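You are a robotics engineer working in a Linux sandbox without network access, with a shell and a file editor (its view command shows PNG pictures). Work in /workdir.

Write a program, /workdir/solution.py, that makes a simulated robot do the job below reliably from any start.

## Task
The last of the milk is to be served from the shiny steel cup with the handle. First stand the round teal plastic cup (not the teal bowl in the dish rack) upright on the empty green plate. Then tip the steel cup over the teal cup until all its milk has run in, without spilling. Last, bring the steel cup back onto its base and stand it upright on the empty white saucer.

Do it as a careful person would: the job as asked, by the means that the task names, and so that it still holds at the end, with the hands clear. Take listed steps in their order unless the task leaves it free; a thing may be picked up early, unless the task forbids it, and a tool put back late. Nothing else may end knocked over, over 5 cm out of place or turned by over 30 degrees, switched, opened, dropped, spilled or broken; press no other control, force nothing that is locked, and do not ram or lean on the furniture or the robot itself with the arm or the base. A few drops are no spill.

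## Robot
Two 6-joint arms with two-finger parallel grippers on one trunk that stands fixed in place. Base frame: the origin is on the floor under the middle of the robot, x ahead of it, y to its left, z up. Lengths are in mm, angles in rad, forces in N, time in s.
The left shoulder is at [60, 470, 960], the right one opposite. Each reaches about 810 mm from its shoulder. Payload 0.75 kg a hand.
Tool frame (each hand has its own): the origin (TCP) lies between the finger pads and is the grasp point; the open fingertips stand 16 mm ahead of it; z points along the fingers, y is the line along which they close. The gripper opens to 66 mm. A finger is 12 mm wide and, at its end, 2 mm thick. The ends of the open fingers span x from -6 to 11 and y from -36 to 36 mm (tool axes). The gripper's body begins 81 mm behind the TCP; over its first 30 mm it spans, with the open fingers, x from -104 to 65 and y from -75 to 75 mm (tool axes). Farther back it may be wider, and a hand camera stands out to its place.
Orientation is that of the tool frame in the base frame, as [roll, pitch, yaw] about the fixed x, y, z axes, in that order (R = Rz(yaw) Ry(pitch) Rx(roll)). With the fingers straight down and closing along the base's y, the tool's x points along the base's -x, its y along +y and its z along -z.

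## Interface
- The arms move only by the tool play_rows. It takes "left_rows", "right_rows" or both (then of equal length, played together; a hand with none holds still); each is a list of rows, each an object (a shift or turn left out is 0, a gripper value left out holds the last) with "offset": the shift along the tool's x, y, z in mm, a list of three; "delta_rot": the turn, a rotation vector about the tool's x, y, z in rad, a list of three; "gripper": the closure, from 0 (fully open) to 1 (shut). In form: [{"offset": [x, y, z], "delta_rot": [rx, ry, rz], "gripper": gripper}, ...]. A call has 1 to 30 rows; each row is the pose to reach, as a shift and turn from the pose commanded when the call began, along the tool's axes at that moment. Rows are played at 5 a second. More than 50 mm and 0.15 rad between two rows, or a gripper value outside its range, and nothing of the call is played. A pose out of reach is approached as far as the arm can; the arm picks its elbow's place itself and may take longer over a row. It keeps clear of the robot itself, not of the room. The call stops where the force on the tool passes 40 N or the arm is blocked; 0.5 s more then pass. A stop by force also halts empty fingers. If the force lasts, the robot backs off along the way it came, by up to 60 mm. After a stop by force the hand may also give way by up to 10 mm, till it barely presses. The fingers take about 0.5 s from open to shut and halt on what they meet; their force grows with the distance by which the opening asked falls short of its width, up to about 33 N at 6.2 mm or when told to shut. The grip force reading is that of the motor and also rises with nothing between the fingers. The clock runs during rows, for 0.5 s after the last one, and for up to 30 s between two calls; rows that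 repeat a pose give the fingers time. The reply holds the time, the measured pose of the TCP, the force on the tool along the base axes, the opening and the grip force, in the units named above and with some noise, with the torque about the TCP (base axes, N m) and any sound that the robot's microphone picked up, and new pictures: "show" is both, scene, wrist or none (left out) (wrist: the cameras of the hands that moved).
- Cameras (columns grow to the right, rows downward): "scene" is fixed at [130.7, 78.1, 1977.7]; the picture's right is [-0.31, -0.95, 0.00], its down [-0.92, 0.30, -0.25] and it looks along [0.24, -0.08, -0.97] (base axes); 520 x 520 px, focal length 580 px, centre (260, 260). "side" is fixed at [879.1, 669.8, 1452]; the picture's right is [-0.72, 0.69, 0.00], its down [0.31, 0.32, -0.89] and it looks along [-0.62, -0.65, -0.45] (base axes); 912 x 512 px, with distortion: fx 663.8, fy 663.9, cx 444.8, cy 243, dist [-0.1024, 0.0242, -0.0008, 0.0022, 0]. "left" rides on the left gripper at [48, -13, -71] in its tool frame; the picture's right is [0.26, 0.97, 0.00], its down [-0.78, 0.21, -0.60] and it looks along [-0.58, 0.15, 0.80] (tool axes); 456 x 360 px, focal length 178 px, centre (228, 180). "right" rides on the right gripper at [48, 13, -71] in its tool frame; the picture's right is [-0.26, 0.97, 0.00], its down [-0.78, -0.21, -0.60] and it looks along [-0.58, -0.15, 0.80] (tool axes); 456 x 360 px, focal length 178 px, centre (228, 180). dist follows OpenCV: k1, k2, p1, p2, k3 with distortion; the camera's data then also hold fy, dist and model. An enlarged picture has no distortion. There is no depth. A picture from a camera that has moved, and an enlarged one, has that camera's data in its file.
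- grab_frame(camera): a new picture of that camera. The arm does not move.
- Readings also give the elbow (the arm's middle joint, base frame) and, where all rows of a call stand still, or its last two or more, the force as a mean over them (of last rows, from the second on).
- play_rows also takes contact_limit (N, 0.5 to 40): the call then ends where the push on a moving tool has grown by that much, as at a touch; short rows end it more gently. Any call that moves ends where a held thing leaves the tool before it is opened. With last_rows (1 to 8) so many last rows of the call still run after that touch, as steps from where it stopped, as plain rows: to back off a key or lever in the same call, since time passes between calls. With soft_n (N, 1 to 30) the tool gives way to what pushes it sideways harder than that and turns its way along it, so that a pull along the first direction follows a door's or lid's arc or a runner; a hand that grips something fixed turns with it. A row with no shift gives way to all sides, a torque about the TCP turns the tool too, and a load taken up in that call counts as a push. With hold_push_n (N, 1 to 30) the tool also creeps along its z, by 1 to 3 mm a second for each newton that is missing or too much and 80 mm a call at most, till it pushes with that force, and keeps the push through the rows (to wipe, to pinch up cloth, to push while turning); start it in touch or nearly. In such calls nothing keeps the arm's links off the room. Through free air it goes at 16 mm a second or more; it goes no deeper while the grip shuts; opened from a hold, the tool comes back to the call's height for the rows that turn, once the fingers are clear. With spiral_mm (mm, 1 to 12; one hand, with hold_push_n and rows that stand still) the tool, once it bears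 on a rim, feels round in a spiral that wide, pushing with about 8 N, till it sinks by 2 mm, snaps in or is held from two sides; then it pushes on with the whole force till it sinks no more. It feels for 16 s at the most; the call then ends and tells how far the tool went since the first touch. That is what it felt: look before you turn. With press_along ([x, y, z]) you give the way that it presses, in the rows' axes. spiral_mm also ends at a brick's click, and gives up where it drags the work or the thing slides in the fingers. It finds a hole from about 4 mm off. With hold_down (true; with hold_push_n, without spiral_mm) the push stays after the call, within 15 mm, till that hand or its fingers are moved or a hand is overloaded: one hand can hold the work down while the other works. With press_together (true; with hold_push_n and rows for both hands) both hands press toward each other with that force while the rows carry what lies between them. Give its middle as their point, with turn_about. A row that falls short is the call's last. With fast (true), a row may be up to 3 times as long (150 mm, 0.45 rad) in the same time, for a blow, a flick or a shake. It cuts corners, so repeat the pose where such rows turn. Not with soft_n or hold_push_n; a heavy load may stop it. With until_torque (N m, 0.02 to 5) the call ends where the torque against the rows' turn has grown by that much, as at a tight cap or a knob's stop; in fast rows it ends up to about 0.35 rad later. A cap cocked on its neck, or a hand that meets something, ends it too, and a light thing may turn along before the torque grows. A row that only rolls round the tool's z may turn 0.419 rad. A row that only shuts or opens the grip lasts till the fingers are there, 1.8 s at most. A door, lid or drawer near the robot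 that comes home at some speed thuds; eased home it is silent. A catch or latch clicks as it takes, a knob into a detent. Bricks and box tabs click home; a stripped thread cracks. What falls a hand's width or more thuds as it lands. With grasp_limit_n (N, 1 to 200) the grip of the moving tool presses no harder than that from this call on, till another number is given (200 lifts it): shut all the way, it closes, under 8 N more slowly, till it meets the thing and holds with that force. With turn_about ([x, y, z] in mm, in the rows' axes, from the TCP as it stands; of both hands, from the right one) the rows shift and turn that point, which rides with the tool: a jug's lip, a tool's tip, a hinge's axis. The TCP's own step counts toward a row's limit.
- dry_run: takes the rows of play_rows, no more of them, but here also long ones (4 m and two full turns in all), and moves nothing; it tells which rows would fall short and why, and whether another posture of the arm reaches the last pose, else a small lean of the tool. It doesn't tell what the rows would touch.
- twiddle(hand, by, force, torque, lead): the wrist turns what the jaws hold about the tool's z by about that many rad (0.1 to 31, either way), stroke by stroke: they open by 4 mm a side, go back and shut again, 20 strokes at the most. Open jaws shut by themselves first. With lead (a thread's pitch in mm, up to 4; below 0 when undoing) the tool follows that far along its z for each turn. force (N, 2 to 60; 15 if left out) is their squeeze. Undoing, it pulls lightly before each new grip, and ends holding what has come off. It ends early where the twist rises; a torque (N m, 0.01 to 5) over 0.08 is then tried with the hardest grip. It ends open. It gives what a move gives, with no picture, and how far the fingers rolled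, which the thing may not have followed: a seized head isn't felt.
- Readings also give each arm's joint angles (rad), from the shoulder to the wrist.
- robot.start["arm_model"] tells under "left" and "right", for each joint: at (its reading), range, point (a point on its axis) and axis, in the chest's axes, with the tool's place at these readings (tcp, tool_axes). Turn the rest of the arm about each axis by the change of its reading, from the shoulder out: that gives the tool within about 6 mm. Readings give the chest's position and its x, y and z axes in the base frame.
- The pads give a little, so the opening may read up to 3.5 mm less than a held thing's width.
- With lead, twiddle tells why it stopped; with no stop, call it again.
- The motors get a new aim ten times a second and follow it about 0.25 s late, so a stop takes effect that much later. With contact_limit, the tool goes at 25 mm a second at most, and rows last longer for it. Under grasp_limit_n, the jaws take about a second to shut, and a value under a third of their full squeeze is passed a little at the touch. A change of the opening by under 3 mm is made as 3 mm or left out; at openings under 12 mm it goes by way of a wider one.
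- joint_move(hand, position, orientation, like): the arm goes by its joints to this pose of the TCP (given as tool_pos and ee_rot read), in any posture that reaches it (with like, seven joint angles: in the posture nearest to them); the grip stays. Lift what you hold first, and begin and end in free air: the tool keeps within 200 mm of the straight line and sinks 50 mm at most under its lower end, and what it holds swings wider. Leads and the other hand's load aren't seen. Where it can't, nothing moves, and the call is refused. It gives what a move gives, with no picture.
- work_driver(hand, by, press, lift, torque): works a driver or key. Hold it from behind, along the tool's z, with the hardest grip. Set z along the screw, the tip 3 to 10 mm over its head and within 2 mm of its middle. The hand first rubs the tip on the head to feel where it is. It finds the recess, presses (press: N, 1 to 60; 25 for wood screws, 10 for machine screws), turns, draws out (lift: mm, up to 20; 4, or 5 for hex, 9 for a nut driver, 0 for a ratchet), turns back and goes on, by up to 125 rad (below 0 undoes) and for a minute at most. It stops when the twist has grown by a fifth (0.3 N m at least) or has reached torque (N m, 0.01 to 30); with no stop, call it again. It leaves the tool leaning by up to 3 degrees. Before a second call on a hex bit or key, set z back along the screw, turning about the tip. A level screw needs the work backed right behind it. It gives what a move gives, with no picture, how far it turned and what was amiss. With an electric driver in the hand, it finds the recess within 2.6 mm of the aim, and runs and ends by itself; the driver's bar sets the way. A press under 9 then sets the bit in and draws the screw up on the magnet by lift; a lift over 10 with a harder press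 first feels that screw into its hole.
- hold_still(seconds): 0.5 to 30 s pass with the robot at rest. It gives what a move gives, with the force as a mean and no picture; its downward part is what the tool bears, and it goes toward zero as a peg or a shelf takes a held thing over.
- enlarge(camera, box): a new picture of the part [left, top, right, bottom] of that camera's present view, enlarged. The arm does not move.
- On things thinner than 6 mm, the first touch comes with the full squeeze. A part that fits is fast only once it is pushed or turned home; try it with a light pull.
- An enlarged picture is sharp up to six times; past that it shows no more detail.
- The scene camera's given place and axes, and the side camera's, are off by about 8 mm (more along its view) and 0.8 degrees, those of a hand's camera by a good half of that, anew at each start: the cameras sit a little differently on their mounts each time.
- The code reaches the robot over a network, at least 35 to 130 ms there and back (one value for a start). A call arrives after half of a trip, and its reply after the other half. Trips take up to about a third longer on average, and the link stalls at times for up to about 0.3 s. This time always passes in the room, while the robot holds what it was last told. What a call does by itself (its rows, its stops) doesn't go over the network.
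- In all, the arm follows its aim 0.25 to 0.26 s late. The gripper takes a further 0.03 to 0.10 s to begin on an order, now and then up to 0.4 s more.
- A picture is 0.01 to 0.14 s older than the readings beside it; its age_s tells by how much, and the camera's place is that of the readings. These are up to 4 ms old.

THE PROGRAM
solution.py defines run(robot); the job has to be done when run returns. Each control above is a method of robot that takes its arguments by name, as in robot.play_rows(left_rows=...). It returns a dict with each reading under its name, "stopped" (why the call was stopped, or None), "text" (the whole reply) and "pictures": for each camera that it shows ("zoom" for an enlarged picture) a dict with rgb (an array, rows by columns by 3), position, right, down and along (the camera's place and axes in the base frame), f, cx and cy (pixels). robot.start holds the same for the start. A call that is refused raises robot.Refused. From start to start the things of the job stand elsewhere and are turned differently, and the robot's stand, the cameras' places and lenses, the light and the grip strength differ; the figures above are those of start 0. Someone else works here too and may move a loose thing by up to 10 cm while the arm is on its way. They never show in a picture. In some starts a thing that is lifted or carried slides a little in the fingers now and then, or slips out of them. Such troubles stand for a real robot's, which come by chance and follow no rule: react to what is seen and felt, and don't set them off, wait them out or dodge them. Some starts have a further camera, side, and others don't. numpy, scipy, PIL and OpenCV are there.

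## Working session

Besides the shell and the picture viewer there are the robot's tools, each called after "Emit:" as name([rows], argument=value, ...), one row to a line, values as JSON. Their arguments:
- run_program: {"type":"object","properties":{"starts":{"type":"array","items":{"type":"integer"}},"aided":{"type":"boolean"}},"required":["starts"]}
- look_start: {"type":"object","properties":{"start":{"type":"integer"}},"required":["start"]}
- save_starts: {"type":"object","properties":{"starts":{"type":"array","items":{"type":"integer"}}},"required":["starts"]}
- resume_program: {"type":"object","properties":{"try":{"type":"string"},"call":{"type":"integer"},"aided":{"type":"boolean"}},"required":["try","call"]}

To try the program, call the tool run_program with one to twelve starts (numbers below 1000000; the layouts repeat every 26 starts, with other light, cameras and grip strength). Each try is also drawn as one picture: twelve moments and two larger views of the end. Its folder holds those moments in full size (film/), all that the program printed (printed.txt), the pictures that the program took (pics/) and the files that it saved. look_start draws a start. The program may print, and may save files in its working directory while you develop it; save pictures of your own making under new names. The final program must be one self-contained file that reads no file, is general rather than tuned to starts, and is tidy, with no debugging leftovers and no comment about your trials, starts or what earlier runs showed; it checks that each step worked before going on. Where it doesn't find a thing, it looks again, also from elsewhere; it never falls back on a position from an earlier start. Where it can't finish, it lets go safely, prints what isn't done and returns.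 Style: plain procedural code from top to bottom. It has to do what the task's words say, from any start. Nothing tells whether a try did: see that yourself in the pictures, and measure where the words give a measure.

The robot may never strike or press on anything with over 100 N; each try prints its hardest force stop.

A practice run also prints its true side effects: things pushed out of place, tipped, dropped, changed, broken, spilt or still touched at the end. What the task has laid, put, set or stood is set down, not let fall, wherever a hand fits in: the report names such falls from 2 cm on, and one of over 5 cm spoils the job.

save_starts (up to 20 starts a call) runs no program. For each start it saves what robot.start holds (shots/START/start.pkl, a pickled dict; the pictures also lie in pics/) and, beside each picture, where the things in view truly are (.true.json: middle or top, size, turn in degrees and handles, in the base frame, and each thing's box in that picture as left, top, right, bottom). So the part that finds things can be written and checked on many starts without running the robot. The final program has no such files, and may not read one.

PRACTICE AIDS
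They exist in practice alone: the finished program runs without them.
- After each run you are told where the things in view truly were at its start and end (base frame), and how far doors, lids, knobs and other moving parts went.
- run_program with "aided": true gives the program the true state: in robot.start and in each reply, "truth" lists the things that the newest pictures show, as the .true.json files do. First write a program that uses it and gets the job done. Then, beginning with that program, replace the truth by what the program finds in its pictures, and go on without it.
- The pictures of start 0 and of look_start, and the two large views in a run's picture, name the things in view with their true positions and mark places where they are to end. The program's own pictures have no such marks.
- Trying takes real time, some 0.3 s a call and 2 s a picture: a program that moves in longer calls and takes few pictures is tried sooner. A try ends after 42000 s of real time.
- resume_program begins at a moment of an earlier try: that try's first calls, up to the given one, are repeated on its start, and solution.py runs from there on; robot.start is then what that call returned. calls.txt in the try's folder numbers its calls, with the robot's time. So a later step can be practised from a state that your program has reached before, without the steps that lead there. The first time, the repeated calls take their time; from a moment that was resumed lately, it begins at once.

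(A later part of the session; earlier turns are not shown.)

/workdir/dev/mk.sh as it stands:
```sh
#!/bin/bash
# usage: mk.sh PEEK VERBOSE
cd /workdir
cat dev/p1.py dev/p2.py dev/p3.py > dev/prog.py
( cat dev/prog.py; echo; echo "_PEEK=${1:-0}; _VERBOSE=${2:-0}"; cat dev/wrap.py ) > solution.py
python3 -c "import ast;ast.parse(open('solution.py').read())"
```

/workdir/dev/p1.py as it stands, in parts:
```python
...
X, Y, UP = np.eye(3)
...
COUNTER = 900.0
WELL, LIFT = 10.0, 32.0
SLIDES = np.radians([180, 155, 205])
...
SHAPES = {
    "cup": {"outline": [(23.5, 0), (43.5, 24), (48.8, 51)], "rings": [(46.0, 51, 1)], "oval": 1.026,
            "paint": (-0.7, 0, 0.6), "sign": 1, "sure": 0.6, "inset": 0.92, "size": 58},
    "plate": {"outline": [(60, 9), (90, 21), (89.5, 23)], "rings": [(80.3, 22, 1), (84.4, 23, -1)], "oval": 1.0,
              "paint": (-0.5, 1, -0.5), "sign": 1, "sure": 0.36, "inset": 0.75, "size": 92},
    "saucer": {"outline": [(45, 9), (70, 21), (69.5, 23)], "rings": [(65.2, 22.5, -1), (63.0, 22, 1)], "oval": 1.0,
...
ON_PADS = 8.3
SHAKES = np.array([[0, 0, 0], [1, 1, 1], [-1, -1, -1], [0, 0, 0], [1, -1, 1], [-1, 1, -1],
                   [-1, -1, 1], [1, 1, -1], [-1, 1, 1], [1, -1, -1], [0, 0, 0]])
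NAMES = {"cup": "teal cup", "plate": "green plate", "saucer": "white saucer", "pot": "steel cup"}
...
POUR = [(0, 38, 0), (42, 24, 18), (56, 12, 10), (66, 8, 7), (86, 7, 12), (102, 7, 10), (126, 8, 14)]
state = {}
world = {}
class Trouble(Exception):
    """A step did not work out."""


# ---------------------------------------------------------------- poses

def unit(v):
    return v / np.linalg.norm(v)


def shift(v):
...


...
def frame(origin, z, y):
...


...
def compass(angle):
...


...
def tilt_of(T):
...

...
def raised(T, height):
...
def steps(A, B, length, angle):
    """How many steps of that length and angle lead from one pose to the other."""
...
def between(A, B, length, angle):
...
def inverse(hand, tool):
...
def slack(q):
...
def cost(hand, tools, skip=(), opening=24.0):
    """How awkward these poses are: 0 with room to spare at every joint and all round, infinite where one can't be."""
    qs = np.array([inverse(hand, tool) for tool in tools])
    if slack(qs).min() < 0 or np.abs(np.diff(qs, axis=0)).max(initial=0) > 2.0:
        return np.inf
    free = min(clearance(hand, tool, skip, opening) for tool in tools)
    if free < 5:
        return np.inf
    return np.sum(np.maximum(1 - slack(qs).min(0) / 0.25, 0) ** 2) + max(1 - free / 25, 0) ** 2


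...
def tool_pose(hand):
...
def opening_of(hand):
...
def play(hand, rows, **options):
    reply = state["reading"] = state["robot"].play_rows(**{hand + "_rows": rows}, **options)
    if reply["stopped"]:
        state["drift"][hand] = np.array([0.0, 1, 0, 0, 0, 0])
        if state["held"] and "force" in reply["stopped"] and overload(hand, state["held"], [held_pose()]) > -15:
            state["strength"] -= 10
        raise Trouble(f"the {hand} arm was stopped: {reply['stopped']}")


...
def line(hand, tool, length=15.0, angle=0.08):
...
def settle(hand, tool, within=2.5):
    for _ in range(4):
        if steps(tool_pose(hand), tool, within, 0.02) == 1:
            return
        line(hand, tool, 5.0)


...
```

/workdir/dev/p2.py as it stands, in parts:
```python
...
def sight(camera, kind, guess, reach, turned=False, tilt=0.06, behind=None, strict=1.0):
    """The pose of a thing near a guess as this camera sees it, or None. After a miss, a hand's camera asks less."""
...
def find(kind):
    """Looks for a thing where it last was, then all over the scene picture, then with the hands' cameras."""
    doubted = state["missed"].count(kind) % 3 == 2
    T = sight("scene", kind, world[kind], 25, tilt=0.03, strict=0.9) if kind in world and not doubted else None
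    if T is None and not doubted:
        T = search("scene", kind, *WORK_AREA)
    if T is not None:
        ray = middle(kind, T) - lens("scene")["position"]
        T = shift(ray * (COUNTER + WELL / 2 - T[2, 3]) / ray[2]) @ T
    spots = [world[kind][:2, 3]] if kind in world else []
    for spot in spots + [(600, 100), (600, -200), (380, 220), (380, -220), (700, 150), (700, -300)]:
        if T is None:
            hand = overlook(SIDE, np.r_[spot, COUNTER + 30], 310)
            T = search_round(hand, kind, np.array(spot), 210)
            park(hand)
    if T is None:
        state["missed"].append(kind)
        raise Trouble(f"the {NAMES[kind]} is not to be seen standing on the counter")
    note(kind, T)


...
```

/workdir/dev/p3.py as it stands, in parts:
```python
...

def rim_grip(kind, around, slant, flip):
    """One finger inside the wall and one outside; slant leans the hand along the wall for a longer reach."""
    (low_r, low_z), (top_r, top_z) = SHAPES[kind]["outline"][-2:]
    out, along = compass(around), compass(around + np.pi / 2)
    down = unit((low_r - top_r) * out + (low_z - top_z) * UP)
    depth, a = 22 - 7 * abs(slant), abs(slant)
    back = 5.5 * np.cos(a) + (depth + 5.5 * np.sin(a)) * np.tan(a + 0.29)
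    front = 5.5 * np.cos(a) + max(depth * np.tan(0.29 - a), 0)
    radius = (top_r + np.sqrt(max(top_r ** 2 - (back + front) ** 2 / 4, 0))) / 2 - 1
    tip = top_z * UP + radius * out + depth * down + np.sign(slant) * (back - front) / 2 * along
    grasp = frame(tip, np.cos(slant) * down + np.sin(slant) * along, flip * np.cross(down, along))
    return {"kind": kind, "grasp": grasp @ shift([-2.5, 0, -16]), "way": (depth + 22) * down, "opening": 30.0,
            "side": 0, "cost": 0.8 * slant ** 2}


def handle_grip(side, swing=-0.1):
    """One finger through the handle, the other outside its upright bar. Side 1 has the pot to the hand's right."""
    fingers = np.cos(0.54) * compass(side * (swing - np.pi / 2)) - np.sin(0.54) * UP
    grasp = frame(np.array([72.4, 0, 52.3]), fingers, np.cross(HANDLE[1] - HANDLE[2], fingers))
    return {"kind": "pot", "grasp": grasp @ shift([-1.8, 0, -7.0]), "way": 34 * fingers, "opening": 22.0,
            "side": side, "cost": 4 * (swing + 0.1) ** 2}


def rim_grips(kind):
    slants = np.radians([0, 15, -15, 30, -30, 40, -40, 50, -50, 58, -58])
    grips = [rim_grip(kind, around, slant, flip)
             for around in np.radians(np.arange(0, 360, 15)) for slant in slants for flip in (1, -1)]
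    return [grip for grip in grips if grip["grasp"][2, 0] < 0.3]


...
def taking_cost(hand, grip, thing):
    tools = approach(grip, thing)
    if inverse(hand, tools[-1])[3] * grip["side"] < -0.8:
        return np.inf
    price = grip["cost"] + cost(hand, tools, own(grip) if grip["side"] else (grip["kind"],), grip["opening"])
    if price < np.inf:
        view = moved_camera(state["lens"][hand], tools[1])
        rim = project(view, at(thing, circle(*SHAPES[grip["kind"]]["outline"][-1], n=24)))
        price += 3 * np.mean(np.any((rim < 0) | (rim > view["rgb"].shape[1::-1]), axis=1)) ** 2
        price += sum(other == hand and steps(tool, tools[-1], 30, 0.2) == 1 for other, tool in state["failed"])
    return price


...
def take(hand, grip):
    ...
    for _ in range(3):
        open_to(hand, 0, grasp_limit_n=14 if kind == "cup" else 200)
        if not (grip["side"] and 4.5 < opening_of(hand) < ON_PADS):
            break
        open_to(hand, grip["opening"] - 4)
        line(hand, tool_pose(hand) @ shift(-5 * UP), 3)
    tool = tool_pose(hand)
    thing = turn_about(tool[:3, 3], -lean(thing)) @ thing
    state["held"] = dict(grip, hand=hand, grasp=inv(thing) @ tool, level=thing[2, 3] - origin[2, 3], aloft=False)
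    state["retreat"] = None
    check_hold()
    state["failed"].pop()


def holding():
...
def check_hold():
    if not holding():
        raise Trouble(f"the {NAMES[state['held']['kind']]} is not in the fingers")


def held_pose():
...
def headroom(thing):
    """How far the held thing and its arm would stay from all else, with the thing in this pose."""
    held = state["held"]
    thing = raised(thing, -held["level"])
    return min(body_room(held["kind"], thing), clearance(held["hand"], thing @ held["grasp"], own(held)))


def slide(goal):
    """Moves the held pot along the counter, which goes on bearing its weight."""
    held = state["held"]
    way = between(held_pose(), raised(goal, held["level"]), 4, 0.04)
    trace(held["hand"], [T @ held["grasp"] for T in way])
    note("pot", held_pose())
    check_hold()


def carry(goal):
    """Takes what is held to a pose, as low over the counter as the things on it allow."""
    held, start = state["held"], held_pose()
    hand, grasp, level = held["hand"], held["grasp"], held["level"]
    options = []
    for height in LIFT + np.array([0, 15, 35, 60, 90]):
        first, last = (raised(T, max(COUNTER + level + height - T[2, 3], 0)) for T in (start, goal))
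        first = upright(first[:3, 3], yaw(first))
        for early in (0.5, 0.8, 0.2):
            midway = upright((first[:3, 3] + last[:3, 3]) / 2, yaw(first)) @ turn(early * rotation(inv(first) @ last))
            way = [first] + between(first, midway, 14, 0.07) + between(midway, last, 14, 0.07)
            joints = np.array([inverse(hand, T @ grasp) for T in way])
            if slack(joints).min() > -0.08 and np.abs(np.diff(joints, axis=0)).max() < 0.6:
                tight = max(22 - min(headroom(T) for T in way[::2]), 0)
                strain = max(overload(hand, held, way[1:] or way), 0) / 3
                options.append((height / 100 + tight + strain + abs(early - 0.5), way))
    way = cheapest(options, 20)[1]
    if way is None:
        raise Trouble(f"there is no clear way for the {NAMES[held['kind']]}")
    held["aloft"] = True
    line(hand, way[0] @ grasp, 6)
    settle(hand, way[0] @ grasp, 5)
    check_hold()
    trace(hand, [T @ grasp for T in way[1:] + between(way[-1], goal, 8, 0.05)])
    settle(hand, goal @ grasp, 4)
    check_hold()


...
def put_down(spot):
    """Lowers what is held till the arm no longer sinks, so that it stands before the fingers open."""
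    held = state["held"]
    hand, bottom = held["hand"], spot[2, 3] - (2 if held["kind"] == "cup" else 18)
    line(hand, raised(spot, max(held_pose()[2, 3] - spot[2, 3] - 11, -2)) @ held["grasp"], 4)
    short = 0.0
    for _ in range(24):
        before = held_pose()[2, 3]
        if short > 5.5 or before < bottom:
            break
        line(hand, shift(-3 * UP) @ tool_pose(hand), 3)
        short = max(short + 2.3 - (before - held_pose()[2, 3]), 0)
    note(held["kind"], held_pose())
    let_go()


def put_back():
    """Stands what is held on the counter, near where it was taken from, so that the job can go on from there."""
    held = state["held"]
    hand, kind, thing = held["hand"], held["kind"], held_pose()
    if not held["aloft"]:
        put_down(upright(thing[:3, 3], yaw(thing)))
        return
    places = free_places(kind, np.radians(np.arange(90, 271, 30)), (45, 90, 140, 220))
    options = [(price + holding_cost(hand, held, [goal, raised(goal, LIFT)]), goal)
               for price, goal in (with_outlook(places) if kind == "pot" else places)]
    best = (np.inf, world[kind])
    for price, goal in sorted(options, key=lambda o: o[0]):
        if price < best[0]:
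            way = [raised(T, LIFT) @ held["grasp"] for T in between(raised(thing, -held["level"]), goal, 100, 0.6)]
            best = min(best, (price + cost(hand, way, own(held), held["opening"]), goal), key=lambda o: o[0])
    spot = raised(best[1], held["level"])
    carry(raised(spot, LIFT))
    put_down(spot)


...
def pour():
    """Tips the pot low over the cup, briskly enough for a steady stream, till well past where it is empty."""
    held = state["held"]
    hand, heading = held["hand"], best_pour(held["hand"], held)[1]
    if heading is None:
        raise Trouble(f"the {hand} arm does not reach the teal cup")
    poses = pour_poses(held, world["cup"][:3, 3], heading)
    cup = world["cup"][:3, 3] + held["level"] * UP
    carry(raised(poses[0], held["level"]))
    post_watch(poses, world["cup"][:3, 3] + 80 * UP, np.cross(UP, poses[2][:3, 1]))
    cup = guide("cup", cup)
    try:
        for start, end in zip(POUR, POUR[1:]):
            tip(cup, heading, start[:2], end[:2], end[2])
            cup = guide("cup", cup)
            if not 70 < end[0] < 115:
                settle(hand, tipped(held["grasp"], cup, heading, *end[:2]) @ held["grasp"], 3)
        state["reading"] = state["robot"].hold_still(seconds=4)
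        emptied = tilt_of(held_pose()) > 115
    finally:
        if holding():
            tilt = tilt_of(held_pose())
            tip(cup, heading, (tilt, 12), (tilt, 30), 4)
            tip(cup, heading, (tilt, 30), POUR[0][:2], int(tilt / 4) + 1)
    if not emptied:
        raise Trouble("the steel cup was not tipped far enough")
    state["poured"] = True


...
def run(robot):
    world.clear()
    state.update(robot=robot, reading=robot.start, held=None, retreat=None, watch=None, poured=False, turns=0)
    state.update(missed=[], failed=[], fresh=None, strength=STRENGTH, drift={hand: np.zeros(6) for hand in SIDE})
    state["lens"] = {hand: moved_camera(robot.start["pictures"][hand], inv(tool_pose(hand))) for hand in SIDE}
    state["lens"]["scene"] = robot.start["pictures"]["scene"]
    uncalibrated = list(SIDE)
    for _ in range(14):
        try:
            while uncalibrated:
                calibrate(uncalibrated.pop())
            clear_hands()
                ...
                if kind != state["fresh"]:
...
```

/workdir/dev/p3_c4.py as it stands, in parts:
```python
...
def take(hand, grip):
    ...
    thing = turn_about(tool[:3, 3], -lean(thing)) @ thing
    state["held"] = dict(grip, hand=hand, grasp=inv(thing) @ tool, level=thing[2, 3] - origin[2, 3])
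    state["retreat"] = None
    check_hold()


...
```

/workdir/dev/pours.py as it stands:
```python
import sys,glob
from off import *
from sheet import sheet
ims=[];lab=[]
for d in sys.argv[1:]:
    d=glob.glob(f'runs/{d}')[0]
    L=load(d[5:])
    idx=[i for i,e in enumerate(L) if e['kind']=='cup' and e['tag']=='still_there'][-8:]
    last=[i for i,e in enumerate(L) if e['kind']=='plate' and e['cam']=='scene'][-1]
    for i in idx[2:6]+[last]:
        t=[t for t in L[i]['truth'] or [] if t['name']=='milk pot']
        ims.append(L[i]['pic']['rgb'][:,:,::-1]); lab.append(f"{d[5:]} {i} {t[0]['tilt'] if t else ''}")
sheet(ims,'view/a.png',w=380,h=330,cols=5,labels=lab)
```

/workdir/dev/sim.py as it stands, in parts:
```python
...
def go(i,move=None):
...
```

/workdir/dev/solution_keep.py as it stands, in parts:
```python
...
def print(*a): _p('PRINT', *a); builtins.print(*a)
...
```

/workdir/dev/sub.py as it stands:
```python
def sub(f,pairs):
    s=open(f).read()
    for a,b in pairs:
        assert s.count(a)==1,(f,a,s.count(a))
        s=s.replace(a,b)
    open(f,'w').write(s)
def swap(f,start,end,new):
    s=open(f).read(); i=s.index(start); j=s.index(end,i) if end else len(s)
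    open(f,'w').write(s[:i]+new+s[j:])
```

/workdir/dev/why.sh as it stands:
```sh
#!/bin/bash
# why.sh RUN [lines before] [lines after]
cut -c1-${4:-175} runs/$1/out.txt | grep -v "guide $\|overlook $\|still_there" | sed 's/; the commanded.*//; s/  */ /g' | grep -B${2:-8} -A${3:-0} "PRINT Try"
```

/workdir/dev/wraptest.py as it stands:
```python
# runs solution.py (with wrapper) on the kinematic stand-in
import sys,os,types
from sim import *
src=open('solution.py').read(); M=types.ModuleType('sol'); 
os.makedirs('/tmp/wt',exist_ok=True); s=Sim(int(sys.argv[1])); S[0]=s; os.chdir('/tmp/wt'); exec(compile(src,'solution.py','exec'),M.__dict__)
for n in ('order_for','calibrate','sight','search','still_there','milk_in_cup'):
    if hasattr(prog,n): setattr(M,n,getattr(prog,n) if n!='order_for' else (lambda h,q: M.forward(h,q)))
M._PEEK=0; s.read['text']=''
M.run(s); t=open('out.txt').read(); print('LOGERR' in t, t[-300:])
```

```bash
cd /workdir && cat > dev/e40.py <<'EOF'
import sys; sys.path.insert(0,'dev')
from sub import *
sub('dev/p1.py',[
('''SHAKES = np.array(''','''# Rim grips: the hand's slant along the wall (degrees); the fingertips' depth, radius and lead; what the grip costs.
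RIM_GRIPS = {"cup": [(0, 22, 47, 0, 0), (15, 20, 47, 6, 0.05), (30, 18, 46.5, 11, 0.2), (40, 17, 45.5, 16, 0.4),
                     (50, 16, 44, 23, 0.6), (58, 15, 38.5, 35, 0.8)],
             "pot": [(0, 22, 28, 0, 0), (15, 20, 28, 6, 0.05), (27, 18, 26, 12, 0.25), (36, 15, 25, 16, 0.8),
                     (44, 12, 24, 20, 2.5), (51, 9, 24, 20, 5)]}
SHAKES = np.array('''),
('''    """A step did not work out."""
''','''    """A step did not work out."""


class Stopped(Trouble):
    """A move was cut short."""
'''),
('''    if slack(qs).min() < 0 or np.abs(np.diff(qs, axis=0)).max(initial=0) > 2.0:
        return np.inf
''','''    spare = slack(qs).min(0)
    if spare.min() < -0.06 or np.abs(np.diff(qs, axis=0)).max(initial=0) > 2.0:
        return np.inf
'''),
('''    return np.sum(np.maximum(1 - slack(qs).min(0) / 0.25, 0) ** 2) + max(1 - free / 25, 0) ** 2
''','''    return np.sum(np.maximum(1 - spare / 0.25, 0) ** 2) + 8 * (spare.min() < 0) + max(1 - free / 25, 0) ** 2
'''),
('''        raise Trouble(f"the {hand} arm was stopped''','''        raise Stopped(f"the {hand} arm was stopped'''),
('''    for _ in range(4):
        if steps(tool_pose(hand), tool, within, 0.02) == 1:
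            return
        line(hand, tool, 5.0)
''','''    """Takes up what the arm has fallen short by, but does not go on pushing where it makes no headway."""
    for _ in range(4):
        before = tool_pose(hand)
        if steps(before, tool, within, 0.02) == 1:
            return
        line(hand, tool, 5.0)
        if steps(before, tool_pose(hand), 1.0, 0.008) == 1:
            return
'''),
])
swap('dev/p3.py','def rim_grip(','def handle_grip(','''def rim_grip(kind, around, side, flip, slant, depth, radius, lead, price):
    """One finger inside the wall and one outside; the slant leans the hand along the wall for a longer reach."""
    (low_r, low_z), (top_r, top_z) = SHAPES[kind]["outline"][-2:]
    out, along, slant = compass(around), side * compass(around + np.pi / 2), np.radians(slant)
    down = unit((low_r - top_r) * out + (low_z - top_z) * UP)
    tip = top_z * UP + radius * out + depth * down + lead * along
    grasp = frame(tip, np.cos(slant) * down + np.sin(slant) * along, flip * np.cross(down, along))
    return {"kind": kind, "grasp": grasp @ shift([-2.5, 0, -16]), "way": (depth + 22) * down,
            "opening": 30.0 if kind == "cup" else 26.0, "side": 0, "cost": price}


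''')
sub('dev/p3.py',[
('''    slants = np.radians([0, 15, -15, 30, -30, 40, -40, 50, -50, 58, -58])
    grips = [rim_grip(kind, around, slant, flip)
             for around in np.radians(np.arange(0, 360, 15)) for slant in slants for flip in (1, -1)]
''','''    grips = [rim_grip(kind, around, side, flip, *shape) for around in np.radians(np.arange(0, 360, 15))
             for shape in RIM_GRIPS[kind] for side in ((1, -1) if shape[0] else (1,)) for flip in (1, -1)]
'''),
('''        price += sum(other == hand''','''        price += 4 * max(1 - min(slack(inverse(hand, tool))[2] for tool in tools[1:]) / 0.4, 0) ** 2
        price += sum(other == hand'''),
('''level=thing[2, 3] - origin[2, 3], aloft=False)
''','''level=thing[2, 3] - origin[2, 3])
    state["held"].update(width=opening_of(hand), aloft=False, sag=0)
'''),
('''    if not holding():
        raise Trouble(f"the {NAMES[state['held']['kind']]} is not in the fingers")
''','''    """A handle that has slid lets the pot sag, so it is gripped anew, unless the milk is already running."""
    held = state["held"]
    if not holding():
        raise Trouble(f"the {NAMES[held['kind']]} is not in the fingers")
    slid = held["side"] and abs(opening_of(held["hand"]) - held["width"]) > 1.2
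    if slid and not held["sag"] and tilt_of(held_pose()) < 72:
        held["sag"] = SAG
        raise Trouble("the steel cup has slid in the fingers")
'''),
('''    """Moves the held pot along the counter, which goes on bearing its weight."""
    held = state["held"]
    way = between(held_pose(), raised(goal, held["level"]), 4, 0.04)
''','''    """Moves the held pot along the counter; by the rim just clear of it where the arm can, since dragging tips it."""
    held, start = state["held"], held_pose()
    first, last = (raised(T, 0 if held["side"] else 10) for T in (start, raised(goal, held["level"])))
    way = between(start, first, 4, 1) + between(first, last, 4, 0.04)
'''),
('''    hand, grasp, level = held["hand"], held["grasp"], held["level"]
    options = []
''','''    hand, grasp, level = held["hand"], held["grasp"], held["level"] + held["sag"]
    options = []
'''),
('''    thing = raised(thing, -held["level"])
    return min(''','''    thing = raised(thing, -held["level"] - held["sag"])
    return min('''),
('''        line(hand, shift(-3 * UP) @ tool_pose(hand), 3)
        short''','''        try:
            line(hand, shift(-3 * UP) @ tool_pose(hand), 3)
        except Stopped:
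            break
        short'''),
('''    carry(raised(spot, LIFT))
    put_down(spot)
''','''    carry(raised(spot, LIFT + held["sag"]))
    put_down(spot)
'''),
('''        state["missed"].append(kind)
        raise Trouble(f"the {NAMES[kind]} is not seen in the hand")''','''        state["missed"].append(kind)
        held["sag"] = SAG
        raise Trouble(f"the {NAMES[kind]} is not seen in the hand")'''),
('''        emptied = tilt_of(held_pose()) > 115
''','''        state["poured"] = tilt_of(held_pose()) > 115
'''),
('''(tilt, 30), POUR[0][:2], int(tilt / 4) + 1)
    if not emptied:
        raise Trouble("the steel cup was not tipped far enough")
    state["poured"] = True
''','''(tilt, 30), (0, 50), int(tilt / 4) + 1)
    if not state["poured"]:
        raise Trouble("the steel cup was not tipped far enough")
'''),
('for _ in range(14):','for _ in range(20):'),
])
sub('dev/p1.py',[('WELL, LIFT = 10.0, 32.0','WELL, LIFT, SAG = 10.0, 32.0, 30.0')])
sub('dev/p2.py',[('''    T = sight("scene", kind, world[kind], 25, tilt=0.03, strict=0.9) if kind in world and not doubted else None
''','''    strict = 1.0 if kind == "pot" and not state["poured"] else 0.9
    T = sight("scene", kind, world[kind], 25, tilt=0.03, strict=strict) if kind in world and not doubted else None
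''')])
EOF
python3 dev/e40.py && dev/mk.sh 1 1 && cd /workdir && OMP_NUM_THREADS=1 PYTHONPATH=$PYTHONPATH:dev timeout 570 python3 dev/sim.py "range(26)"
```

```text
 0 174s cpu 4 tilt 126 opp 40 bur 380 cloth 82 near [113, 43, 26] slack 0.13@2 r:cup l:pot(2,72) l:potH DONE
 1 173s cpu 4 tilt 126 opp 46 bur 434 cloth 105 near [149, 54, 28] slack 0.18@4 r:cup l:pot(135,96) l:potH DONE
 2 171s cpu 3 tilt 126 opp 47 bur 431 cloth 133 near [148, 70, 28] slack 0.18@4 r:cup l:pot(92,-48) r:potH DONE
 3 178s cpu 4 tilt 126 opp 41 bur 385 cloth 999 near [79, 26] slack 0.03@4 r:cup r:pot(2,36) r:potH DONE
 4 145s cpu 3 tilt 126 opp 63 bur 447 cloth 142 near [144, 87, 26] slack 0.00@4 r:cup r:potH DONE
 5 171s cpu 4 tilt 126 opp 44 bur 363 cloth 149 near [111, 78, 26] slack 0.16@4 r:cup l:pot(92,-72) l:potH DONE
 6 135s cpu 2 tilt 126 opp 49 bur 366 cloth 999 near [89, 29] slack 0.02@4 r:cup l:potH DONE
 7 181s cpu 4 tilt 126 opp 48 bur 381 cloth 999 near [83, 26] slack 0.05@4 r:cup r:pot(46,96) r:potH DONE
 8 187s cpu 4 tilt 126 opp 32 bur 417 cloth 999 near [83, 28] slack 0.04@2 r:cup r:pot(136,120) r:potH DONE
 9 145s cpu 3 tilt 126 opp 52 bur 374 cloth 999 near [65, 26] slack 0.05@4 r:cup r:potH DONE
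10 184s cpu 4 tilt 126 opp 53 bur 403 cloth 999 near [100, 26] slack -0.11@4 r:cup r:potH [the right arm does not reach the white saucer](2,12) l:potH DONE
11 149s cpu 2 tilt 126 opp 55 bur 447 cloth 165 near [141, 97, 26] slack -0.06@4 r:cup l:potH pull45 DONE
12 173s cpu 4 tilt 126 opp 44 bur 452 cloth 56 near [138, 93, 26] slack 0.17@4 r:cup l:pot(47,-72) r:potH DONE
13 174s cpu 4 tilt 126 opp 30 bur 373 cloth 999 near [92, 26] slack -0.10@4 r:cup l:pot(91,108) l:potH DONE
14 136s cpu 2 tilt 126 opp 61 bur 389 cloth 999 near [58, 26] slack -0.04@4 r:cup l:potH DONE
15 145s cpu 4 tilt 126 opp 58 bur 392 cloth 999 near [106, 29] slack -0.05@4 r:cup l:potH DONE
16 178s cpu 4 tilt 126 opp 52 bur 348 cloth 999 near [128, 26] slack 0.05@4 r:cup r:pot(93,-72) r:potH DONE
17 145s cpu 3 tilt 126 opp 48 bur 449 cloth 128 near [163, 77, 26] slack 0.00@4 r:cup r:potH DONE
18 152s cpu 3 tilt 126 opp 56 bur 423 cloth 999 near [82, 26] slack -0.11@4 r:cup l:potH DONE
19 186s cpu 6 tilt 126 opp 42 bur 458 cloth 999 near [72, 26] slack -0.05@4 r:cup r:potH pull75 [the right arm does not reach the white saucer](185,-118) r:potH DONE
20 183s cpu 4 tilt 126 opp 48 bur 446 cloth 999 near [112, 26] slack -0.03@4 r:cup l:pot(2,72) r:potH pull30 DONE
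21 183s cpu 4 tilt 126 opp 35 bur 458 cloth 999 near [56, 26] slack -0.00@4 r:cup r:pot(137,-108) r:potH DONE
22 163s cpu 4 tilt 126 opp 49 bur 455 cloth 104 near [94, 101, 29] slack 0.17@4 r:cup l:pot(2,36) l:potH DONE
23 140s cpu 3 tilt 126 opp 51 bur 456 cloth 120 near [58, 68, 26] slack 0.19@4 r:cup l:potH DONE
24 169s cpu 4 tilt 126 opp 40 bur 412 cloth 79 near [92, 55, 29] slack 0.00@4 r:cup l:pot(3,72) l:potH DONE
25 186s cpu 4 tilt 126 opp 49 bur 449 cloth 999 near [70, 28] slack -0.08@4 r:cup r:potH pull45 [the right arm does not reach the white saucer](164,-118) l:potH pull45 DONE
```

```bash
cd /workdir && mkdir -p /tmp/old && cat dev/p1_c6.py dev/p2_c6.py dev/p3_c6.py > /tmp/old/prog.py && sed "s#sys.path.insert(0,'dev')#sys.path.insert(0,'/tmp/old')#" dev/off.py > /tmp/old/off.py && cp dev/sim.py /tmp/old/ && OMP_NUM_THREADS=1 python3 /tmp/old/sim.py "[4,10,11,13,14,15,18,19,20,25]" | cut -c1-220
cat > dev/t38.py <<'EOF'
from sim import *
_f=prog.follow
def f(hand,path):
    path=list(path); m=min(slack(q)[4] for q in path)
    if m<-0.02: print('   ',[fr.name for fr in traceback.extract_stack()[-5:-1]],round(m,2),'max roll step',np.abs(np.diff(np.array(path)[:,3])).max(initial=0).round(2))
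    _f(hand,path)
prog.follow=f
for i in eval(sys.argv[1]): print(go(i)[1][:2])
EOF
OMP_NUM_THREADS=1 PYTHONPATH=$PYTHONPATH:dev python3 dev/t38.py "[10,11,13,14,15,18,19,25]"
```

```text
 4 146s cpu 2 tilt 126 opp 49 bur 447 cloth 142 near [144, 78, 26] slack 0.00@4 r:cup r:potH DONE
10 185s cpu 4 tilt 126 opp 53 bur 403 cloth 999 near [100, 26] slack -0.11@4 r:cup r:potH [the right arm does not reach the white saucer](2,12) l:potH DONE
11 149s cpu 2 tilt 126 opp 55 bur 447 cloth 165 near [141, 96, 26] slack -0.06@4 r:cup l:potH pull45 DONE
13 170s cpu 3 tilt 126 opp 47 bur 366 cloth 999 near [91, 26] slack -0.10@4 r:cup l:pot(92,108) l:potH DONE
14 136s cpu 2 tilt 126 opp 61 bur 389 cloth 999 near [58, 26] slack -0.04@4 r:cup l:potH DONE
15 145s cpu 3 tilt 126 opp 39 bur 392 cloth 999 near [107, 28] slack -0.05@4 r:cup l:potH DONE
18 152s cpu 2 tilt 126 opp 56 bur 423 cloth 999 near [81, 26] slack -0.11@4 r:cup l:potH DONE
19 187s cpu 5 tilt 126 opp 42 bur 444 cloth 999 near [52, 26] slack -0.06@4 r:cup r:potH pull75 [the right arm does not reach the white saucer](185,-118) l:potH pull75 DONE
20 180s cpu 4 tilt 126 opp 47 bur 446 cloth 999 near [112, 26] slack -0.03@4 r:cup l:pot(2,72) r:potH pull30 DONE
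25 187s cpu 4 tilt 126 opp 46 bur 452 cloth 999 near [71, 28] slack -0.05@4 r:cup r:potH pull45 [the right arm does not reach the white saucer](164,-106) l:potH pull60 DONE
    ['run', 'clear_hands', 'park', 'travel'] -0.11 max roll step 0.0
10
    ['run', 'clear_hands', 'park', 'travel'] -0.06 max roll step 0.0
11
    ['run', 'clear_hands', 'park', 'travel'] -0.1 max roll step 0.0
13
    ['run', 'clear_hands', 'park', 'travel'] -0.04 max roll step 0.0
14
    ['run', 'clear_hands', 'park', 'travel'] -0.05 max roll step 0.0
15
    ['run', 'clear_hands', 'park', 'travel'] -0.06 max roll step 0.0
    ['run', 'clear_hands', 'park', 'travel'] -0.11 max roll step 0.0
18
    ['run', 'clear_hands', 'park', 'travel'] -0.05 max roll step 0.0
19
    ['run', 'clear_hands', 'park', 'travel'] -0.03 max roll step 0.0
    ['serve', 'pour', 'carry', 'trace'] -0.03 max roll step 0.35
    ['serve', 'stand_on', 'carry', 'trace'] -0.08 max roll step 0.48
25
```

```bash
cd /workdir && OMP_NUM_THREADS=1 PYTHONPATH=$PYTHONPATH:dev python3 dev/wraptest.py 8 | tail -3
```

```text
[   0.0 c81] PRINT Done: the milk is in the teal cup on the green plate, and the steel cup stands on the saucer.
[   0.0 c81] end; pictures 0
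```

Emit:
run_program(starts=[8,13,2,1,21,25], aided=true)

```text
start 8: the program ran to its end; ended at 313 s after 212 calls; force stops 0; side effects: none; picture: runs/031_start8/film.png
truly, at the start (base frame, mm): plastic cup middle [682.0, -318.0, 925.0], turned 34.0 degrees; bread plate middle [364.0, -290.0, 911.0], turned 15.0 degrees; milk pot middle [628.0, -121.0, 942.0], turned -144.0 degrees; saucer middle [406.0, 96.0, 911.0], turned -107.0 degrees; pestle middle [620.0, 480.0, 970.0], turned -90.0 degrees; dried chilli middle [560.0, 630.0, 906.0], turned -90.0 degrees; dried chilli middle [595.0, 629.0, 904.0], turned -80.0 degrees
truly, at the end (base frame, mm): plastic cup middle [368.0, -291.0, 934.0], turned 50.0 degrees; bread plate middle [364.0, -290.0, 911.0], turned 15.0 degrees; milk pot middle [389.0, 100.0, 951.0], turned -2.0 degrees; saucer middle [406.0, 96.0, 911.0], turned -107.0 degrees; pestle middle [620.0, 480.0, 970.0], turned -90.0 degrees; dried chilli middle [560.0, 630.0, 906.0], turned -90.0 degrees; dried chilli middle [595.0, 629.0, 904.0], turned -80.0 degrees; strawberry middle [625.0, 314.0, 917.0], turned -91.0 degrees
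truly, parts that move: blender dial turns from 0 (shut) to 120 (open) degrees: 0 at the start, 0 to 0 on the way, 0 at the end
Done: the milk is in the teal cup on the green plate, and the steel cup stands on the saucer.

start 13: the program ran to its end; ended at 281 s after 205 calls; force stops 0; side effects: none; picture: runs/031_start13/film.png
truly, at the start (base frame, mm): plastic cup middle [461.0, -168.0, 925.0], turned 151.0 degrees; bread plate middle [413.0, 23.0, 911.0], turned 10.0 degrees; milk pot middle [675.0, 179.0, 942.0], turned 165.0 degrees; saucer middle [422.0, 232.0, 911.0], turned -172.0 degrees
truly, at the end (base frame, mm): plastic cup middle [416.0, 26.0, 934.0], turned 156.0 degrees; bread plate middle [413.0, 23.0, 911.0], turned 10.0 degrees; milk pot middle [414.0, 243.0, 951.0], turned -59.0 degrees; saucer middle [422.0, 232.0, 911.0], turned -172.0 degrees; wiping cloth middle [614.0, 400.0, 901.0], its own corners [[566.0, 501.0, 901.0], [564.0, 303.0, 901.0], [569.0, 300.0, 903.0], [567.0, 499.0, 904.0]], 53% lying open
truly, parts that move: blender dial turns from 0 (shut) to 120 (open) degrees: 0 at the start, 0 to 0 on the way, 0 at the end; cutlery unit top drawer slides from 0 (shut) to 576 (open) mm: 0 at the start, 0 to 0 on the way, 0 at the end
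Done: the milk is in the teal cup on the green plate, and the steel cup stands on the saucer.

start 2: the program ran to its end; ended at 271 s after 185 calls; force stops 0; side effects: none; picture: runs/031_start2/film.png
truly, at the start (base frame, mm): plastic cup middle [613.0, -105.0, 925.0], turned 4.0 degrees; bread plate middle [434.0, -158.0, 911.0], turned 86.0 degrees; milk pot middle [582.0, 72.0, 942.0], turned 153.0 degrees; saucer middle [335.0, 157.0, 911.0], turned -21.0 degrees; wiping cloth middle [564.0, 350.0, 901.0], its own corners [[516.0, 451.0, 901.0], [514.0, 253.0, 901.0], [519.0, 250.0, 903.0], [517.0, 449.0, 904.0]], 53% lying open; strawberry middle [625.0, 514.0, 917.0], turned -91.0 degrees; fruit dish middle [640.0, 510.0, 921.0], turned -90.0 degrees; strawberry middle [657.0, 510.0, 920.0], turned -90.0 degrees; pestle middle [620.0, 680.0, 970.0], turned -90.0 degrees; milk jug middle [657.0, 340.0, 960.0], turned 0.0 degrees
truly, at the end (base frame, mm): plastic cup middle [440.0, -159.0, 934.0], turned 8.0 degrees; bread plate middle [434.0, -158.0, 911.0], turned 86.0 degrees; milk pot middle [336.0, 146.0, 951.0], turned 101.0 degrees; saucer middle [335.0, 157.0, 911.0], turned -21.0 degrees; wiping cloth middle [564.0, 350.0, 901.0], its own corners [[516.0, 451.0, 901.0], [514.0, 253.0, 901.0], [519.0, 250.0, 903.0], [517.0, 449.0, 904.0]], 53% lying open; strawberry middle [625.0, 514.0, 917.0], turned -91.0 degrees; fruit dish middle [640.0, 510.0, 921.0], turned -90.0 degrees; strawberry middle [657.0, 510.0, 920.0], turned -90.0 degrees; pestle middle [620.0, 680.0, 970.0], turned -90.0 degrees; milk jug middle [657.0, 340.0, 960.0], turned 0.0 degrees
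Trying again, because the teal cup is not where it was
Done: the milk is in the teal cup on the green plate, and the steel cup stands on the saucer.

start 1: the program ran to its end; ended at 310 s after 218 calls; force stops 0; side effects: none; picture: runs/031_start1/film.png
truly, at the start (base frame, mm): plastic cup middle [590.0, -70.0, 925.0], turned -72.0 degrees; bread plate middle [372.0, -92.0, 911.0], turned -61.0 degrees; milk pot middle [584.0, 68.0, 942.0], turned 167.0 degrees; saucer middle [377.0, 281.0, 911.0], turned 7.0 degrees; wiping cloth middle [564.0, 350.0, 901.0], its own corners [[516.0, 451.0, 901.0], [514.0, 253.0, 901.0], [519.0, 250.0, 903.0], [517.0, 449.0, 904.0]], 53% lying open; strawberry middle [625.0, 514.0, 917.0], turned -91.0 degrees; fruit dish middle [640.0, 510.0, 921.0], turned -90.0 degrees; strawberry middle [657.0, 510.0, 920.0], turned -90.0 degrees; pestle middle [620.0, 680.0, 970.0], turned -90.0 degrees; milk jug middle [657.0, 340.0, 960.0], turned 0.0 degrees
truly, at the end (base frame, mm): plastic cup middle [376.0, -91.0, 934.0], turned -52.0 degrees; bread plate middle [372.0, -92.0, 911.0], turned -61.0 degrees; milk pot middle [369.0, 288.0, 951.0], turned -50.0 degrees; saucer middle [377.0, 281.0, 911.0], turned 7.0 degrees; wiping cloth middle [564.0, 350.0, 901.0], its own corners [[516.0, 451.0, 901.0], [514.0, 253.0, 901.0], [519.0, 250.0, 903.0], [517.0, 449.0, 904.0]], 53% lying open; strawberry middle [625.0, 514.0, 917.0], turned -91.0 degrees; fruit dish middle [640.0, 510.0, 921.0], turned -90.0 degrees; strawberry middle [657.0, 510.0, 920.0], turned -90.0 degrees; pestle middle [620.0, 680.0, 970.0], turned -90.0 degrees; milk jug middle [657.0, 340.0, 960.0], turned 0.0 degrees
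Trying again, because the steel cup is not where it was
Done: the milk is in the teal cup on the green plate, and the steel cup stands on the saucer.

start 21: the program ran to its end; ended at 292 s after 216 calls; force stops 0; side effects: none; picture: runs/031_start21/film.png
truly, at the start (base frame, mm): plastic cup middle [570.0, -224.0, 925.0], turned 50.0 degrees; bread plate middle [344.0, -278.0, 911.0], turned -51.0 degrees; milk pot middle [559.0, -52.0, 942.0], turned -143.0 degrees; saucer middle [327.0, 196.0, 911.0], turned -17.0 degrees; pestle middle [620.0, 580.0, 970.0], turned -90.0 degrees; strawberry middle [625.0, 413.0, 917.0], turned -91.0 degrees; fruit dish middle [640.0, 410.0, 921.0], turned -90.0 degrees
truly, at the end (base frame, mm): plastic cup middle [346.0, -284.0, 934.0], turned 58.0 degrees; bread plate middle [344.0, -278.0, 911.0], turned -51.0 degrees; milk pot middle [337.0, 184.0, 951.0], turned 126.0 degrees; saucer middle [327.0, 196.0, 911.0], turned -17.0 degrees; pestle middle [620.0, 580.0, 970.0], turned -90.0 degrees; strawberry middle [625.0, 413.0, 917.0], turned -91.0 degrees; fruit dish middle [640.0, 410.0, 921.0], turned -90.0 degrees; wiping cloth middle [564.0, 250.0, 901.0], its own corners [[516.0, 351.0, 901.0], [514.0, 152.0, 901.0], [519.0, 150.0, 903.0], [517.0, 349.0, 904.0]], 53% lying open; strawberry middle [657.0, 410.0, 920.0], turned -90.0 degrees; dried chilli middle [560.0, 730.0, 906.0], turned -90.0 degrees
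Done: the milk is in the teal cup on the green plate, and the steel cup stands on the saucer.

start 25: the program ran to its end; ended at 254 s after 182 calls; force stops 0; side effects: none; picture: runs/031_start25/film.png
truly, at the start (base frame, mm): plastic cup middle [651.0, -190.0, 925.0], turned 169.0 degrees; bread plate middle [371.0, -252.0, 911.0], turned -7.0 degrees; milk pot middle [547.0, 36.0, 942.0], turned 150.0 degrees; saucer middle [366.0, 210.0, 911.0], turned 103.0 degrees; pestle middle [620.0, 580.0, 970.0], turned -90.0 degrees; strawberry middle [625.0, 414.0, 917.0], turned -91.0 degrees; fruit dish middle [640.0, 410.0, 921.0], turned -90.0 degrees
truly, at the end (base frame, mm): plastic cup middle [373.0, -254.0, 934.0], turned -169.0 degrees; bread plate middle [371.0, -252.0, 911.0], turned -7.0 degrees; milk pot middle [352.0, 210.0, 951.0], turned -29.0 degrees; saucer middle [366.0, 210.0, 911.0], turned 103.0 degrees; pestle middle [620.0, 580.0, 970.0], turned -90.0 degrees; strawberry middle [625.0, 414.0, 917.0], turned -91.0 degrees; fruit dish middle [640.0, 410.0, 921.0], turned -90.0 degrees; wiping cloth middle [564.0, 250.0, 901.0], its own corners [[516.0, 351.0, 901.0], [514.0, 153.0, 901.0], [519.0, 150.0, 903.0], [517.0, 349.0, 904.0]], 53% lying open; strawberry middle [657.0, 410.0, 920.0], turned -90.0 degrees
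truly, parts that move: blender dial turns from 0 (shut) to 120 (open) degrees: 0 at the start, 0 to 0 on the way, 0 at the end
Trying again, because the right arm does not reach the white saucer
Done: the milk is in the teal cup on the green plate, and the steel cup stands on the saucer.
```

```bash
cd /workdir && for d in runs/031_*; do grep -A40 "take .* pot side=0" $d/out.txt | grep "take .* pot side=0\|-> opening\|peek slid\|\] slide\|peek letgo" | sed 's/  */ /g; s/| held//' | cut -c1-140 | sed "s|^|$(basename $d | cut -c5-) |"; done; dev/why.sh 031_start2 7 0 170; dev/why.sh 031_start1 7 0 170; OMP_NUM_THREADS=1 PYTHONPATH=$PYTHONPATH:dev python3 dev/pours.py 031_start8 031_start13 031_start2 031_start1 031_start21 031_start25 | cut -c1-200
```

```text
start1 [ 66.0 c56] take left pot side=0 q=[-38.7 41.1 49.9 -7.4 51.1 -11.9]
start1 [ 90.2 c72] -> opening 5.6 level 2.3 grasp off [3.3 0.1 3.6]
start1 [ 90.2 c72] slide [448.7 121.3 900. ] yaw 82 lean [0. 0.]
start1 [ 99.8 c75] #26 peek slid true [451.5 131.7] foot 912.0 yaw 58 tilt 5  [448.7 121.9 913.3] yaw 82 lean [ 0.3 -0.2]
start1 [ 105.4 c83] #27 peek letgo true [451.2 130.9] foot 898.0 yaw 57 tilt 5  [450.1 119.3 898.8] yaw 82 lean [-0.7 -0.8]
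start1 [ 115.4 c92] take left pot side=0 q=[-41. 30.2 63. -2.4 72.4 99.4]
start1 [ 138.1 c107] -> opening 2.8 level 0.1 grasp off [ 1.5 -0.7 2. ]
start1 [ 138.1 c107] slide [454.4 126. 900. ] yaw 103 lean [0. 0.]
start1 [ 143.8 c109] #39 peek slid true [455.9 129. ] foot 907.0 yaw 109 tilt 1  [453.9 125.1 907. ] yaw 103 lean [0.3 0.3]
start1 [ 147.0 c114] #40 peek letgo true [455.6 128.9] foot 900.0 yaw 108 tilt 0  [453.8 125. 899.6] yaw 103 lean [-0.2 -0.3]
start13 [ 66.8 c54] take left pot side=0 q=[-19.5 37.8 58.9 -36.1 50.9 34. ]
start13 [ 85.4 c66] -> opening 7.8 level -3.1 grasp off [-0.7 -0.9 -0.3]
start13 [ 85.4 c66] slide [560.1 232.8 900. ] yaw 94 lean [0. 0.]
start13 [ 96.9 c69] #27 peek slid true [565.1 236.8] foot 905.0 yaw 64 tilt 4  [558.2 230.8 906.9] yaw 94 lean [-0.5 0.4]
start13 [ 102.6 c77] #28 peek letgo true [565.8 233. ] foot 898.0 yaw 63 tilt 5  [562.2 227.8 898.7] yaw 93 lean [ 0.1 -1.6]
start13 [ 112.4 c86] take left pot side=0 q=[-24.2 33.5 57.3 -4.8 75.3 109.4]
start13 [ 137.6 c104] -> opening 2.7 level -5.1 grasp off [-2.3 0.5 2.8]
start13 [ 137.6 c104] slide [547.5 246.6 900. ] yaw 98 lean [0. 0.]
start13 [ 142.4 c106] #40 peek slid true [548.4 241.5] foot 900.0 yaw 104 tilt 1  [547.1 248.7 894.4] yaw 98 lean [0.7 0.5]
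start13 [ 145.8 c111] #41 peek letgo true [547. 241.5] foot 899.0 yaw 103 tilt 1  [547.5 247. 893.9] yaw 98 lean [-0.7 -1. ]
start2 [ 93.5 c74] take left pot side=0 q=[-36.8 38. 55.6 -6.9 48.5 -12.8]
start2 [ 114.4 c87] -> opening 4.2 level 3.3 grasp off [ 0.8 -0.4 1.3]
start2 [ 114.4 c87] slide [486.8 90.4 900. ] yaw -74 lean [0. 0.]
start2 [ 120.2 c89] #36 peek slid true [492.3 85. ] foot 897.0 yaw -94 tilt 12  [487.8 94.4 904.9] yaw -74 lean [1.1 0.3]
start2 [ 123.7 c94] #37 peek letgo true [491.9 86. ] foot 897.0 yaw -93 tilt 13  [488.2 92.9 904.4] yaw -74 lean [-0.8 -0.1]
start21 [ 72.8 c67] take right pot side=0 q=[ 33.8 38. 55.5 26.5 57. -21.8]
start21 [ 94.7 c82] -> opening 6.8 level 0.5 grasp off [-0.8 -0.2 -0.7]
start21 [ 94.7 c82] slide [421.5 -78.9 900. ] yaw -71 lean [0. 0.]
start21 [ 105.7 c85] #33 peek slid true [429.7 -92.8] foot 913.0 yaw -47 tilt 9  [423.9 -77.2 917.2] yaw -71 lean [ 0.6 -0.6]
start21 [ 112.4 c95] #34 peek letgo true [430.7 -90.8] foot 898.0 yaw -47 tilt 8  [425.3 -74.1 901.3] yaw -71 lean [ 1. -0.8]
start21 [ 122.5 c104] take right pot side=0 q=[ 43. 31.2 61.3 4.6 73.6 -108.4]
start21 [ 143.9 c117] -> opening 2.4 level -1.3 grasp off [ 0.3 -0.1 0.5]
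start21 [ 143.9 c117] slide [ 442.7 -107.4 900. ] yaw -104 lean [0. 0.]
start21 [ 150.7 c120] #45 peek slid true [ 447. -110.7] foot 900.0 yaw -106 tilt 0  [ 442.1 -109.2 906.2] yaw -104 lean [-0.3 0.3]
start21 [ 153.8 c125] #46 peek letgo true [ 448. -109.7] foot 900.0 yaw -106 tilt 0  [ 445.2 -108.4 905.2] yaw -104 lean [ 0.6 -1. ]
start8 [ 106.8 c77] take right pot side=0 q=[ 41.3 43.3 52. -50.1 62.5 55.8]
start8 [ 128.3 c93] -> opening 2.7 level -2.9 grasp off [-5.2 -0.1 -3.5]
start8 [ 128.3 c93] slide [ 575.8 -151.8 900. ] yaw 147 lean [0. 0.]
start8 [ 140.6 c97] #40 peek slid true [ 572. -134.6] foot 900.0 yaw 120 tilt 0  [ 575.3 -151.7 905.7] yaw 147 lean [-0.3 0.3]
start8 [ 143.7 c102] #41 peek letgo true [ 571.3 -135.4] foot 900.0 yaw 121 tilt 0  [ 576.7 -149.9 904.5] yaw 147 lean [ 1.2 -0.8]
start8 [ 153.7 c111] take right pot side=0 q=[ 34.7 33. 61.5 -9.6 56.3 -10.8]
start8 [ 172.4 c123] -> opening 3.6 level -5.1 grasp off [-0.4 -0.5 -1.4]
start8 [ 172.4 c123] slide [ 553.7 -131.3 900. ] yaw 156 lean [0. 0.]
start8 [ 176.8 c125] #52 peek slid true [ 556.3 -123.5] foot 898.0 yaw 148 tilt 7  [ 553.7 -132.7 900.4] yaw 157 lean [-0.5 0.2]
start8 [ 180.2 c130] #53 peek letgo true [ 556.3 -124.5] foot 899.0 yaw 148 tilt 7  [ 555.9 -131.7 899.3] yaw 157 lean [ 0.7 -1. ]
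[ 8.8 c14] #2 search scene cup 0.91 [621. -94.7 910.2] yaw 47 lean [-0. 0.6] moved [-4.2 -1.8 10.2] true [ 613. -105.] foot 900.0 yaw 4 tilt 0
[ 8.8 c16] #3 search scene pot 0.72 [589.1 105.5 868.6] yaw -26 lean [ 0.8 -0.2] moved [ 11.3 9.8 -31.4] true [566. 80.2] foot 900.0 yaw -27 tilt 0
[ 8.8 c16] take right cup side=0 q=[ 30.8 41.1 58.1 28.7 48.1 -62.9]
[ 20.7 c17] right 20 [ 551.2 -121.9 1077.3] F [-22.3 -16.4 -11.8] o 65.9 q [35.6 36.4 36.3 -1. 80.7 1.8]
[ 20.7 c18] #4 closer_look right cup 0.81 [612.7 -99.1 898.3] yaw 101 lean [ 0.8 -1.5] moved [-10.3 -5.5 -1.7] true [ 613. -105.] foot 900.0 yaw 4 tilt 0
[ 24.0 c19] right 8 [ 552.2 -97. 1012.4] F [22.8 13.6 2.7] o 65.9 q [ 30.5 31.1 63. 26.5 53.6 -59.9]
[ 24.0 c20] #5 closer_look right cup 0.12 [ 626.1 -115.8 944.4] yaw 102 lean [-2.2 1.8] moved [ 13.4 -16.7 46.1] true [ 609. -178.] foot 900.0 yaw 4 tilt 0
[ 24.0 c20] PRINT Trying again, because the teal cup is not where it was
[ 173.0 c129] left 7 [427.5 185.2 971.6] F [-6.9 7.2 2.3] o 21.6 q [ 57.9 12.7 110.8 -72.4 57.2 121. ]
[ 173.0 c130] #48 closer_look left pot 0.53 [464.8 125.9 897.8] yaw 108 lean [0.4 0.5] moved [-18.8 1.8 1.3] true [458.5 131.2] foot 900.0 yaw 98 tilt 0
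[ 174.5 c131] left 2 [410. 187.9 969.3] F [ 8.9 -11.7 -5.3] o 21.6 q [ 60.1 12. 111.9 -70. 60.1 120.9]
[ 175.2 c132] left 1 [408.5 187.3 972.8] F [ 1.9 0.3 -9.4] o 21.6 q [ 60.4 11.5 111.8 -69.8 60.6 120.7]
[ 175.2 c133] #49 closer_look left pot 0.64 [455. 121.5 899.5] yaw 109 lean [0. 3.9] moved [-9.8 -4.4 1.7] true [458.5 131.2] foot 900.0 yaw 98 tilt 0
[ 176.6 c134] left 1 [404.4 181.5 979. ] F [ 1.8 0.7 -9.5] o 21.6 q [ 60.7 11.2 109. -64.7 61.6 115.8]
[ 176.6 c135] #50 closer_look left pot 0.48 [456.1 121.5 899.4] yaw 108 lean [0.3 4.2] moved [ 1.2 0. -0.2] true [458.5 131.2] foot 900.0 yaw 98 tilt 0
[ 176.6 c135] PRINT Trying again, because the steel cup is not where it was
```

```bash
cd /workdir && grep "#4[5-9] \|#5[0-9] " runs/031_start1/out.txt | grep closer | sed 's/  */ /g' | cut -c1-170; python3 dev/show.py 031_start1 "[46,47,48,49,50]" 3 440; cat dev/pours.py | head -20
```

```text
[ 162.9 c125] #46 closer_look left pot 0.55 [460.4 118.8 900.9] yaw 107 lean [-1.9 -1.6] moved [ 0.2 -4.3 0.9] true [455.6 128.9] foot 900.0 yaw 108 tilt 0
[ 168.8 c127] #47 closer_look left pot 0.60 [483.6 124.1 896.5] yaw 107 lean [-0.1 -0.5] moved [23.2 5.3 -4.4] true [455.6 128.9] foot 900.0 yaw 108 tilt 0
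[ 173.0 c130] #48 closer_look left pot 0.53 [464.8 125.9 897.8] yaw 108 lean [0.4 0.5] moved [-18.8 1.8 1.3] true [458.5 131.2] foot 900.0 yaw 98 tilt 0
[ 175.2 c133] #49 closer_look left pot 0.64 [455. 121.5 899.5] yaw 109 lean [0. 3.9] moved [-9.8 -4.4 1.7] true [458.5 131.2] foot 900.0 yaw 98 tilt 0
[ 176.6 c135] #50 closer_look left pot 0.48 [456.1 121.5 899.4] yaw 108 lean [0.3 4.2] moved [ 1.2 0. -0.2] true [458.5 131.2] foot 900.0 yaw 98 tilt 0
[ 190.6 c144] #55 closer_look left pot 0.53 [463.1 121.2 901.9] yaw 105 lean [-2.2 -1.5] moved [-0.4 -3.5 1.9] true [458.5 131.2] foot 900.0 yaw 98 tilt 0
[ 195.8 c146] #56 closer_look left pot 0.73 [456.3 120.4 900.4] yaw 106 lean [0.1 0.5] moved [-6.8 -0.8 -1.5] true [458.5 131.2] foot 900.0 yaw 98 tilt 0
[ 199.1 c149] #57 closer_look left pot 0.65 [454.7 121.5 900.5] yaw 106 lean [-0.3 1. ] moved [-1.6 1.1 0.1] true [458.5 131.2] foot 900.0 yaw 98 tilt 0
import sys,glob
from off import *
from sheet import sheet
ims=[];lab=[]
for d in sys.argv[1:]:
    d=glob.glob(f'runs/{d}')[0]
    L=load(d[5:])
    idx=[i for i,e in enumerate(L) if e['kind']=='cup' and e['tag']=='still_there'][-8:]
    last=[i for i,e in enumerate(L) if e['kind']=='plate' and e['cam']=='scene'][-1]
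    for i in idx[2:6]+[last]:
        t=[t for t in L[i]['truth'] or [] if t['name']=='milk pot']
        ims.append(L[i]['pic']['rgb'][:,:,::-1]); lab.append(f"{d[5:]} {i} {t[0]['tilt'] if t else ''}")
sheet(ims,'view/a.png',w=380,h=330,cols=5,labels=lab)
```

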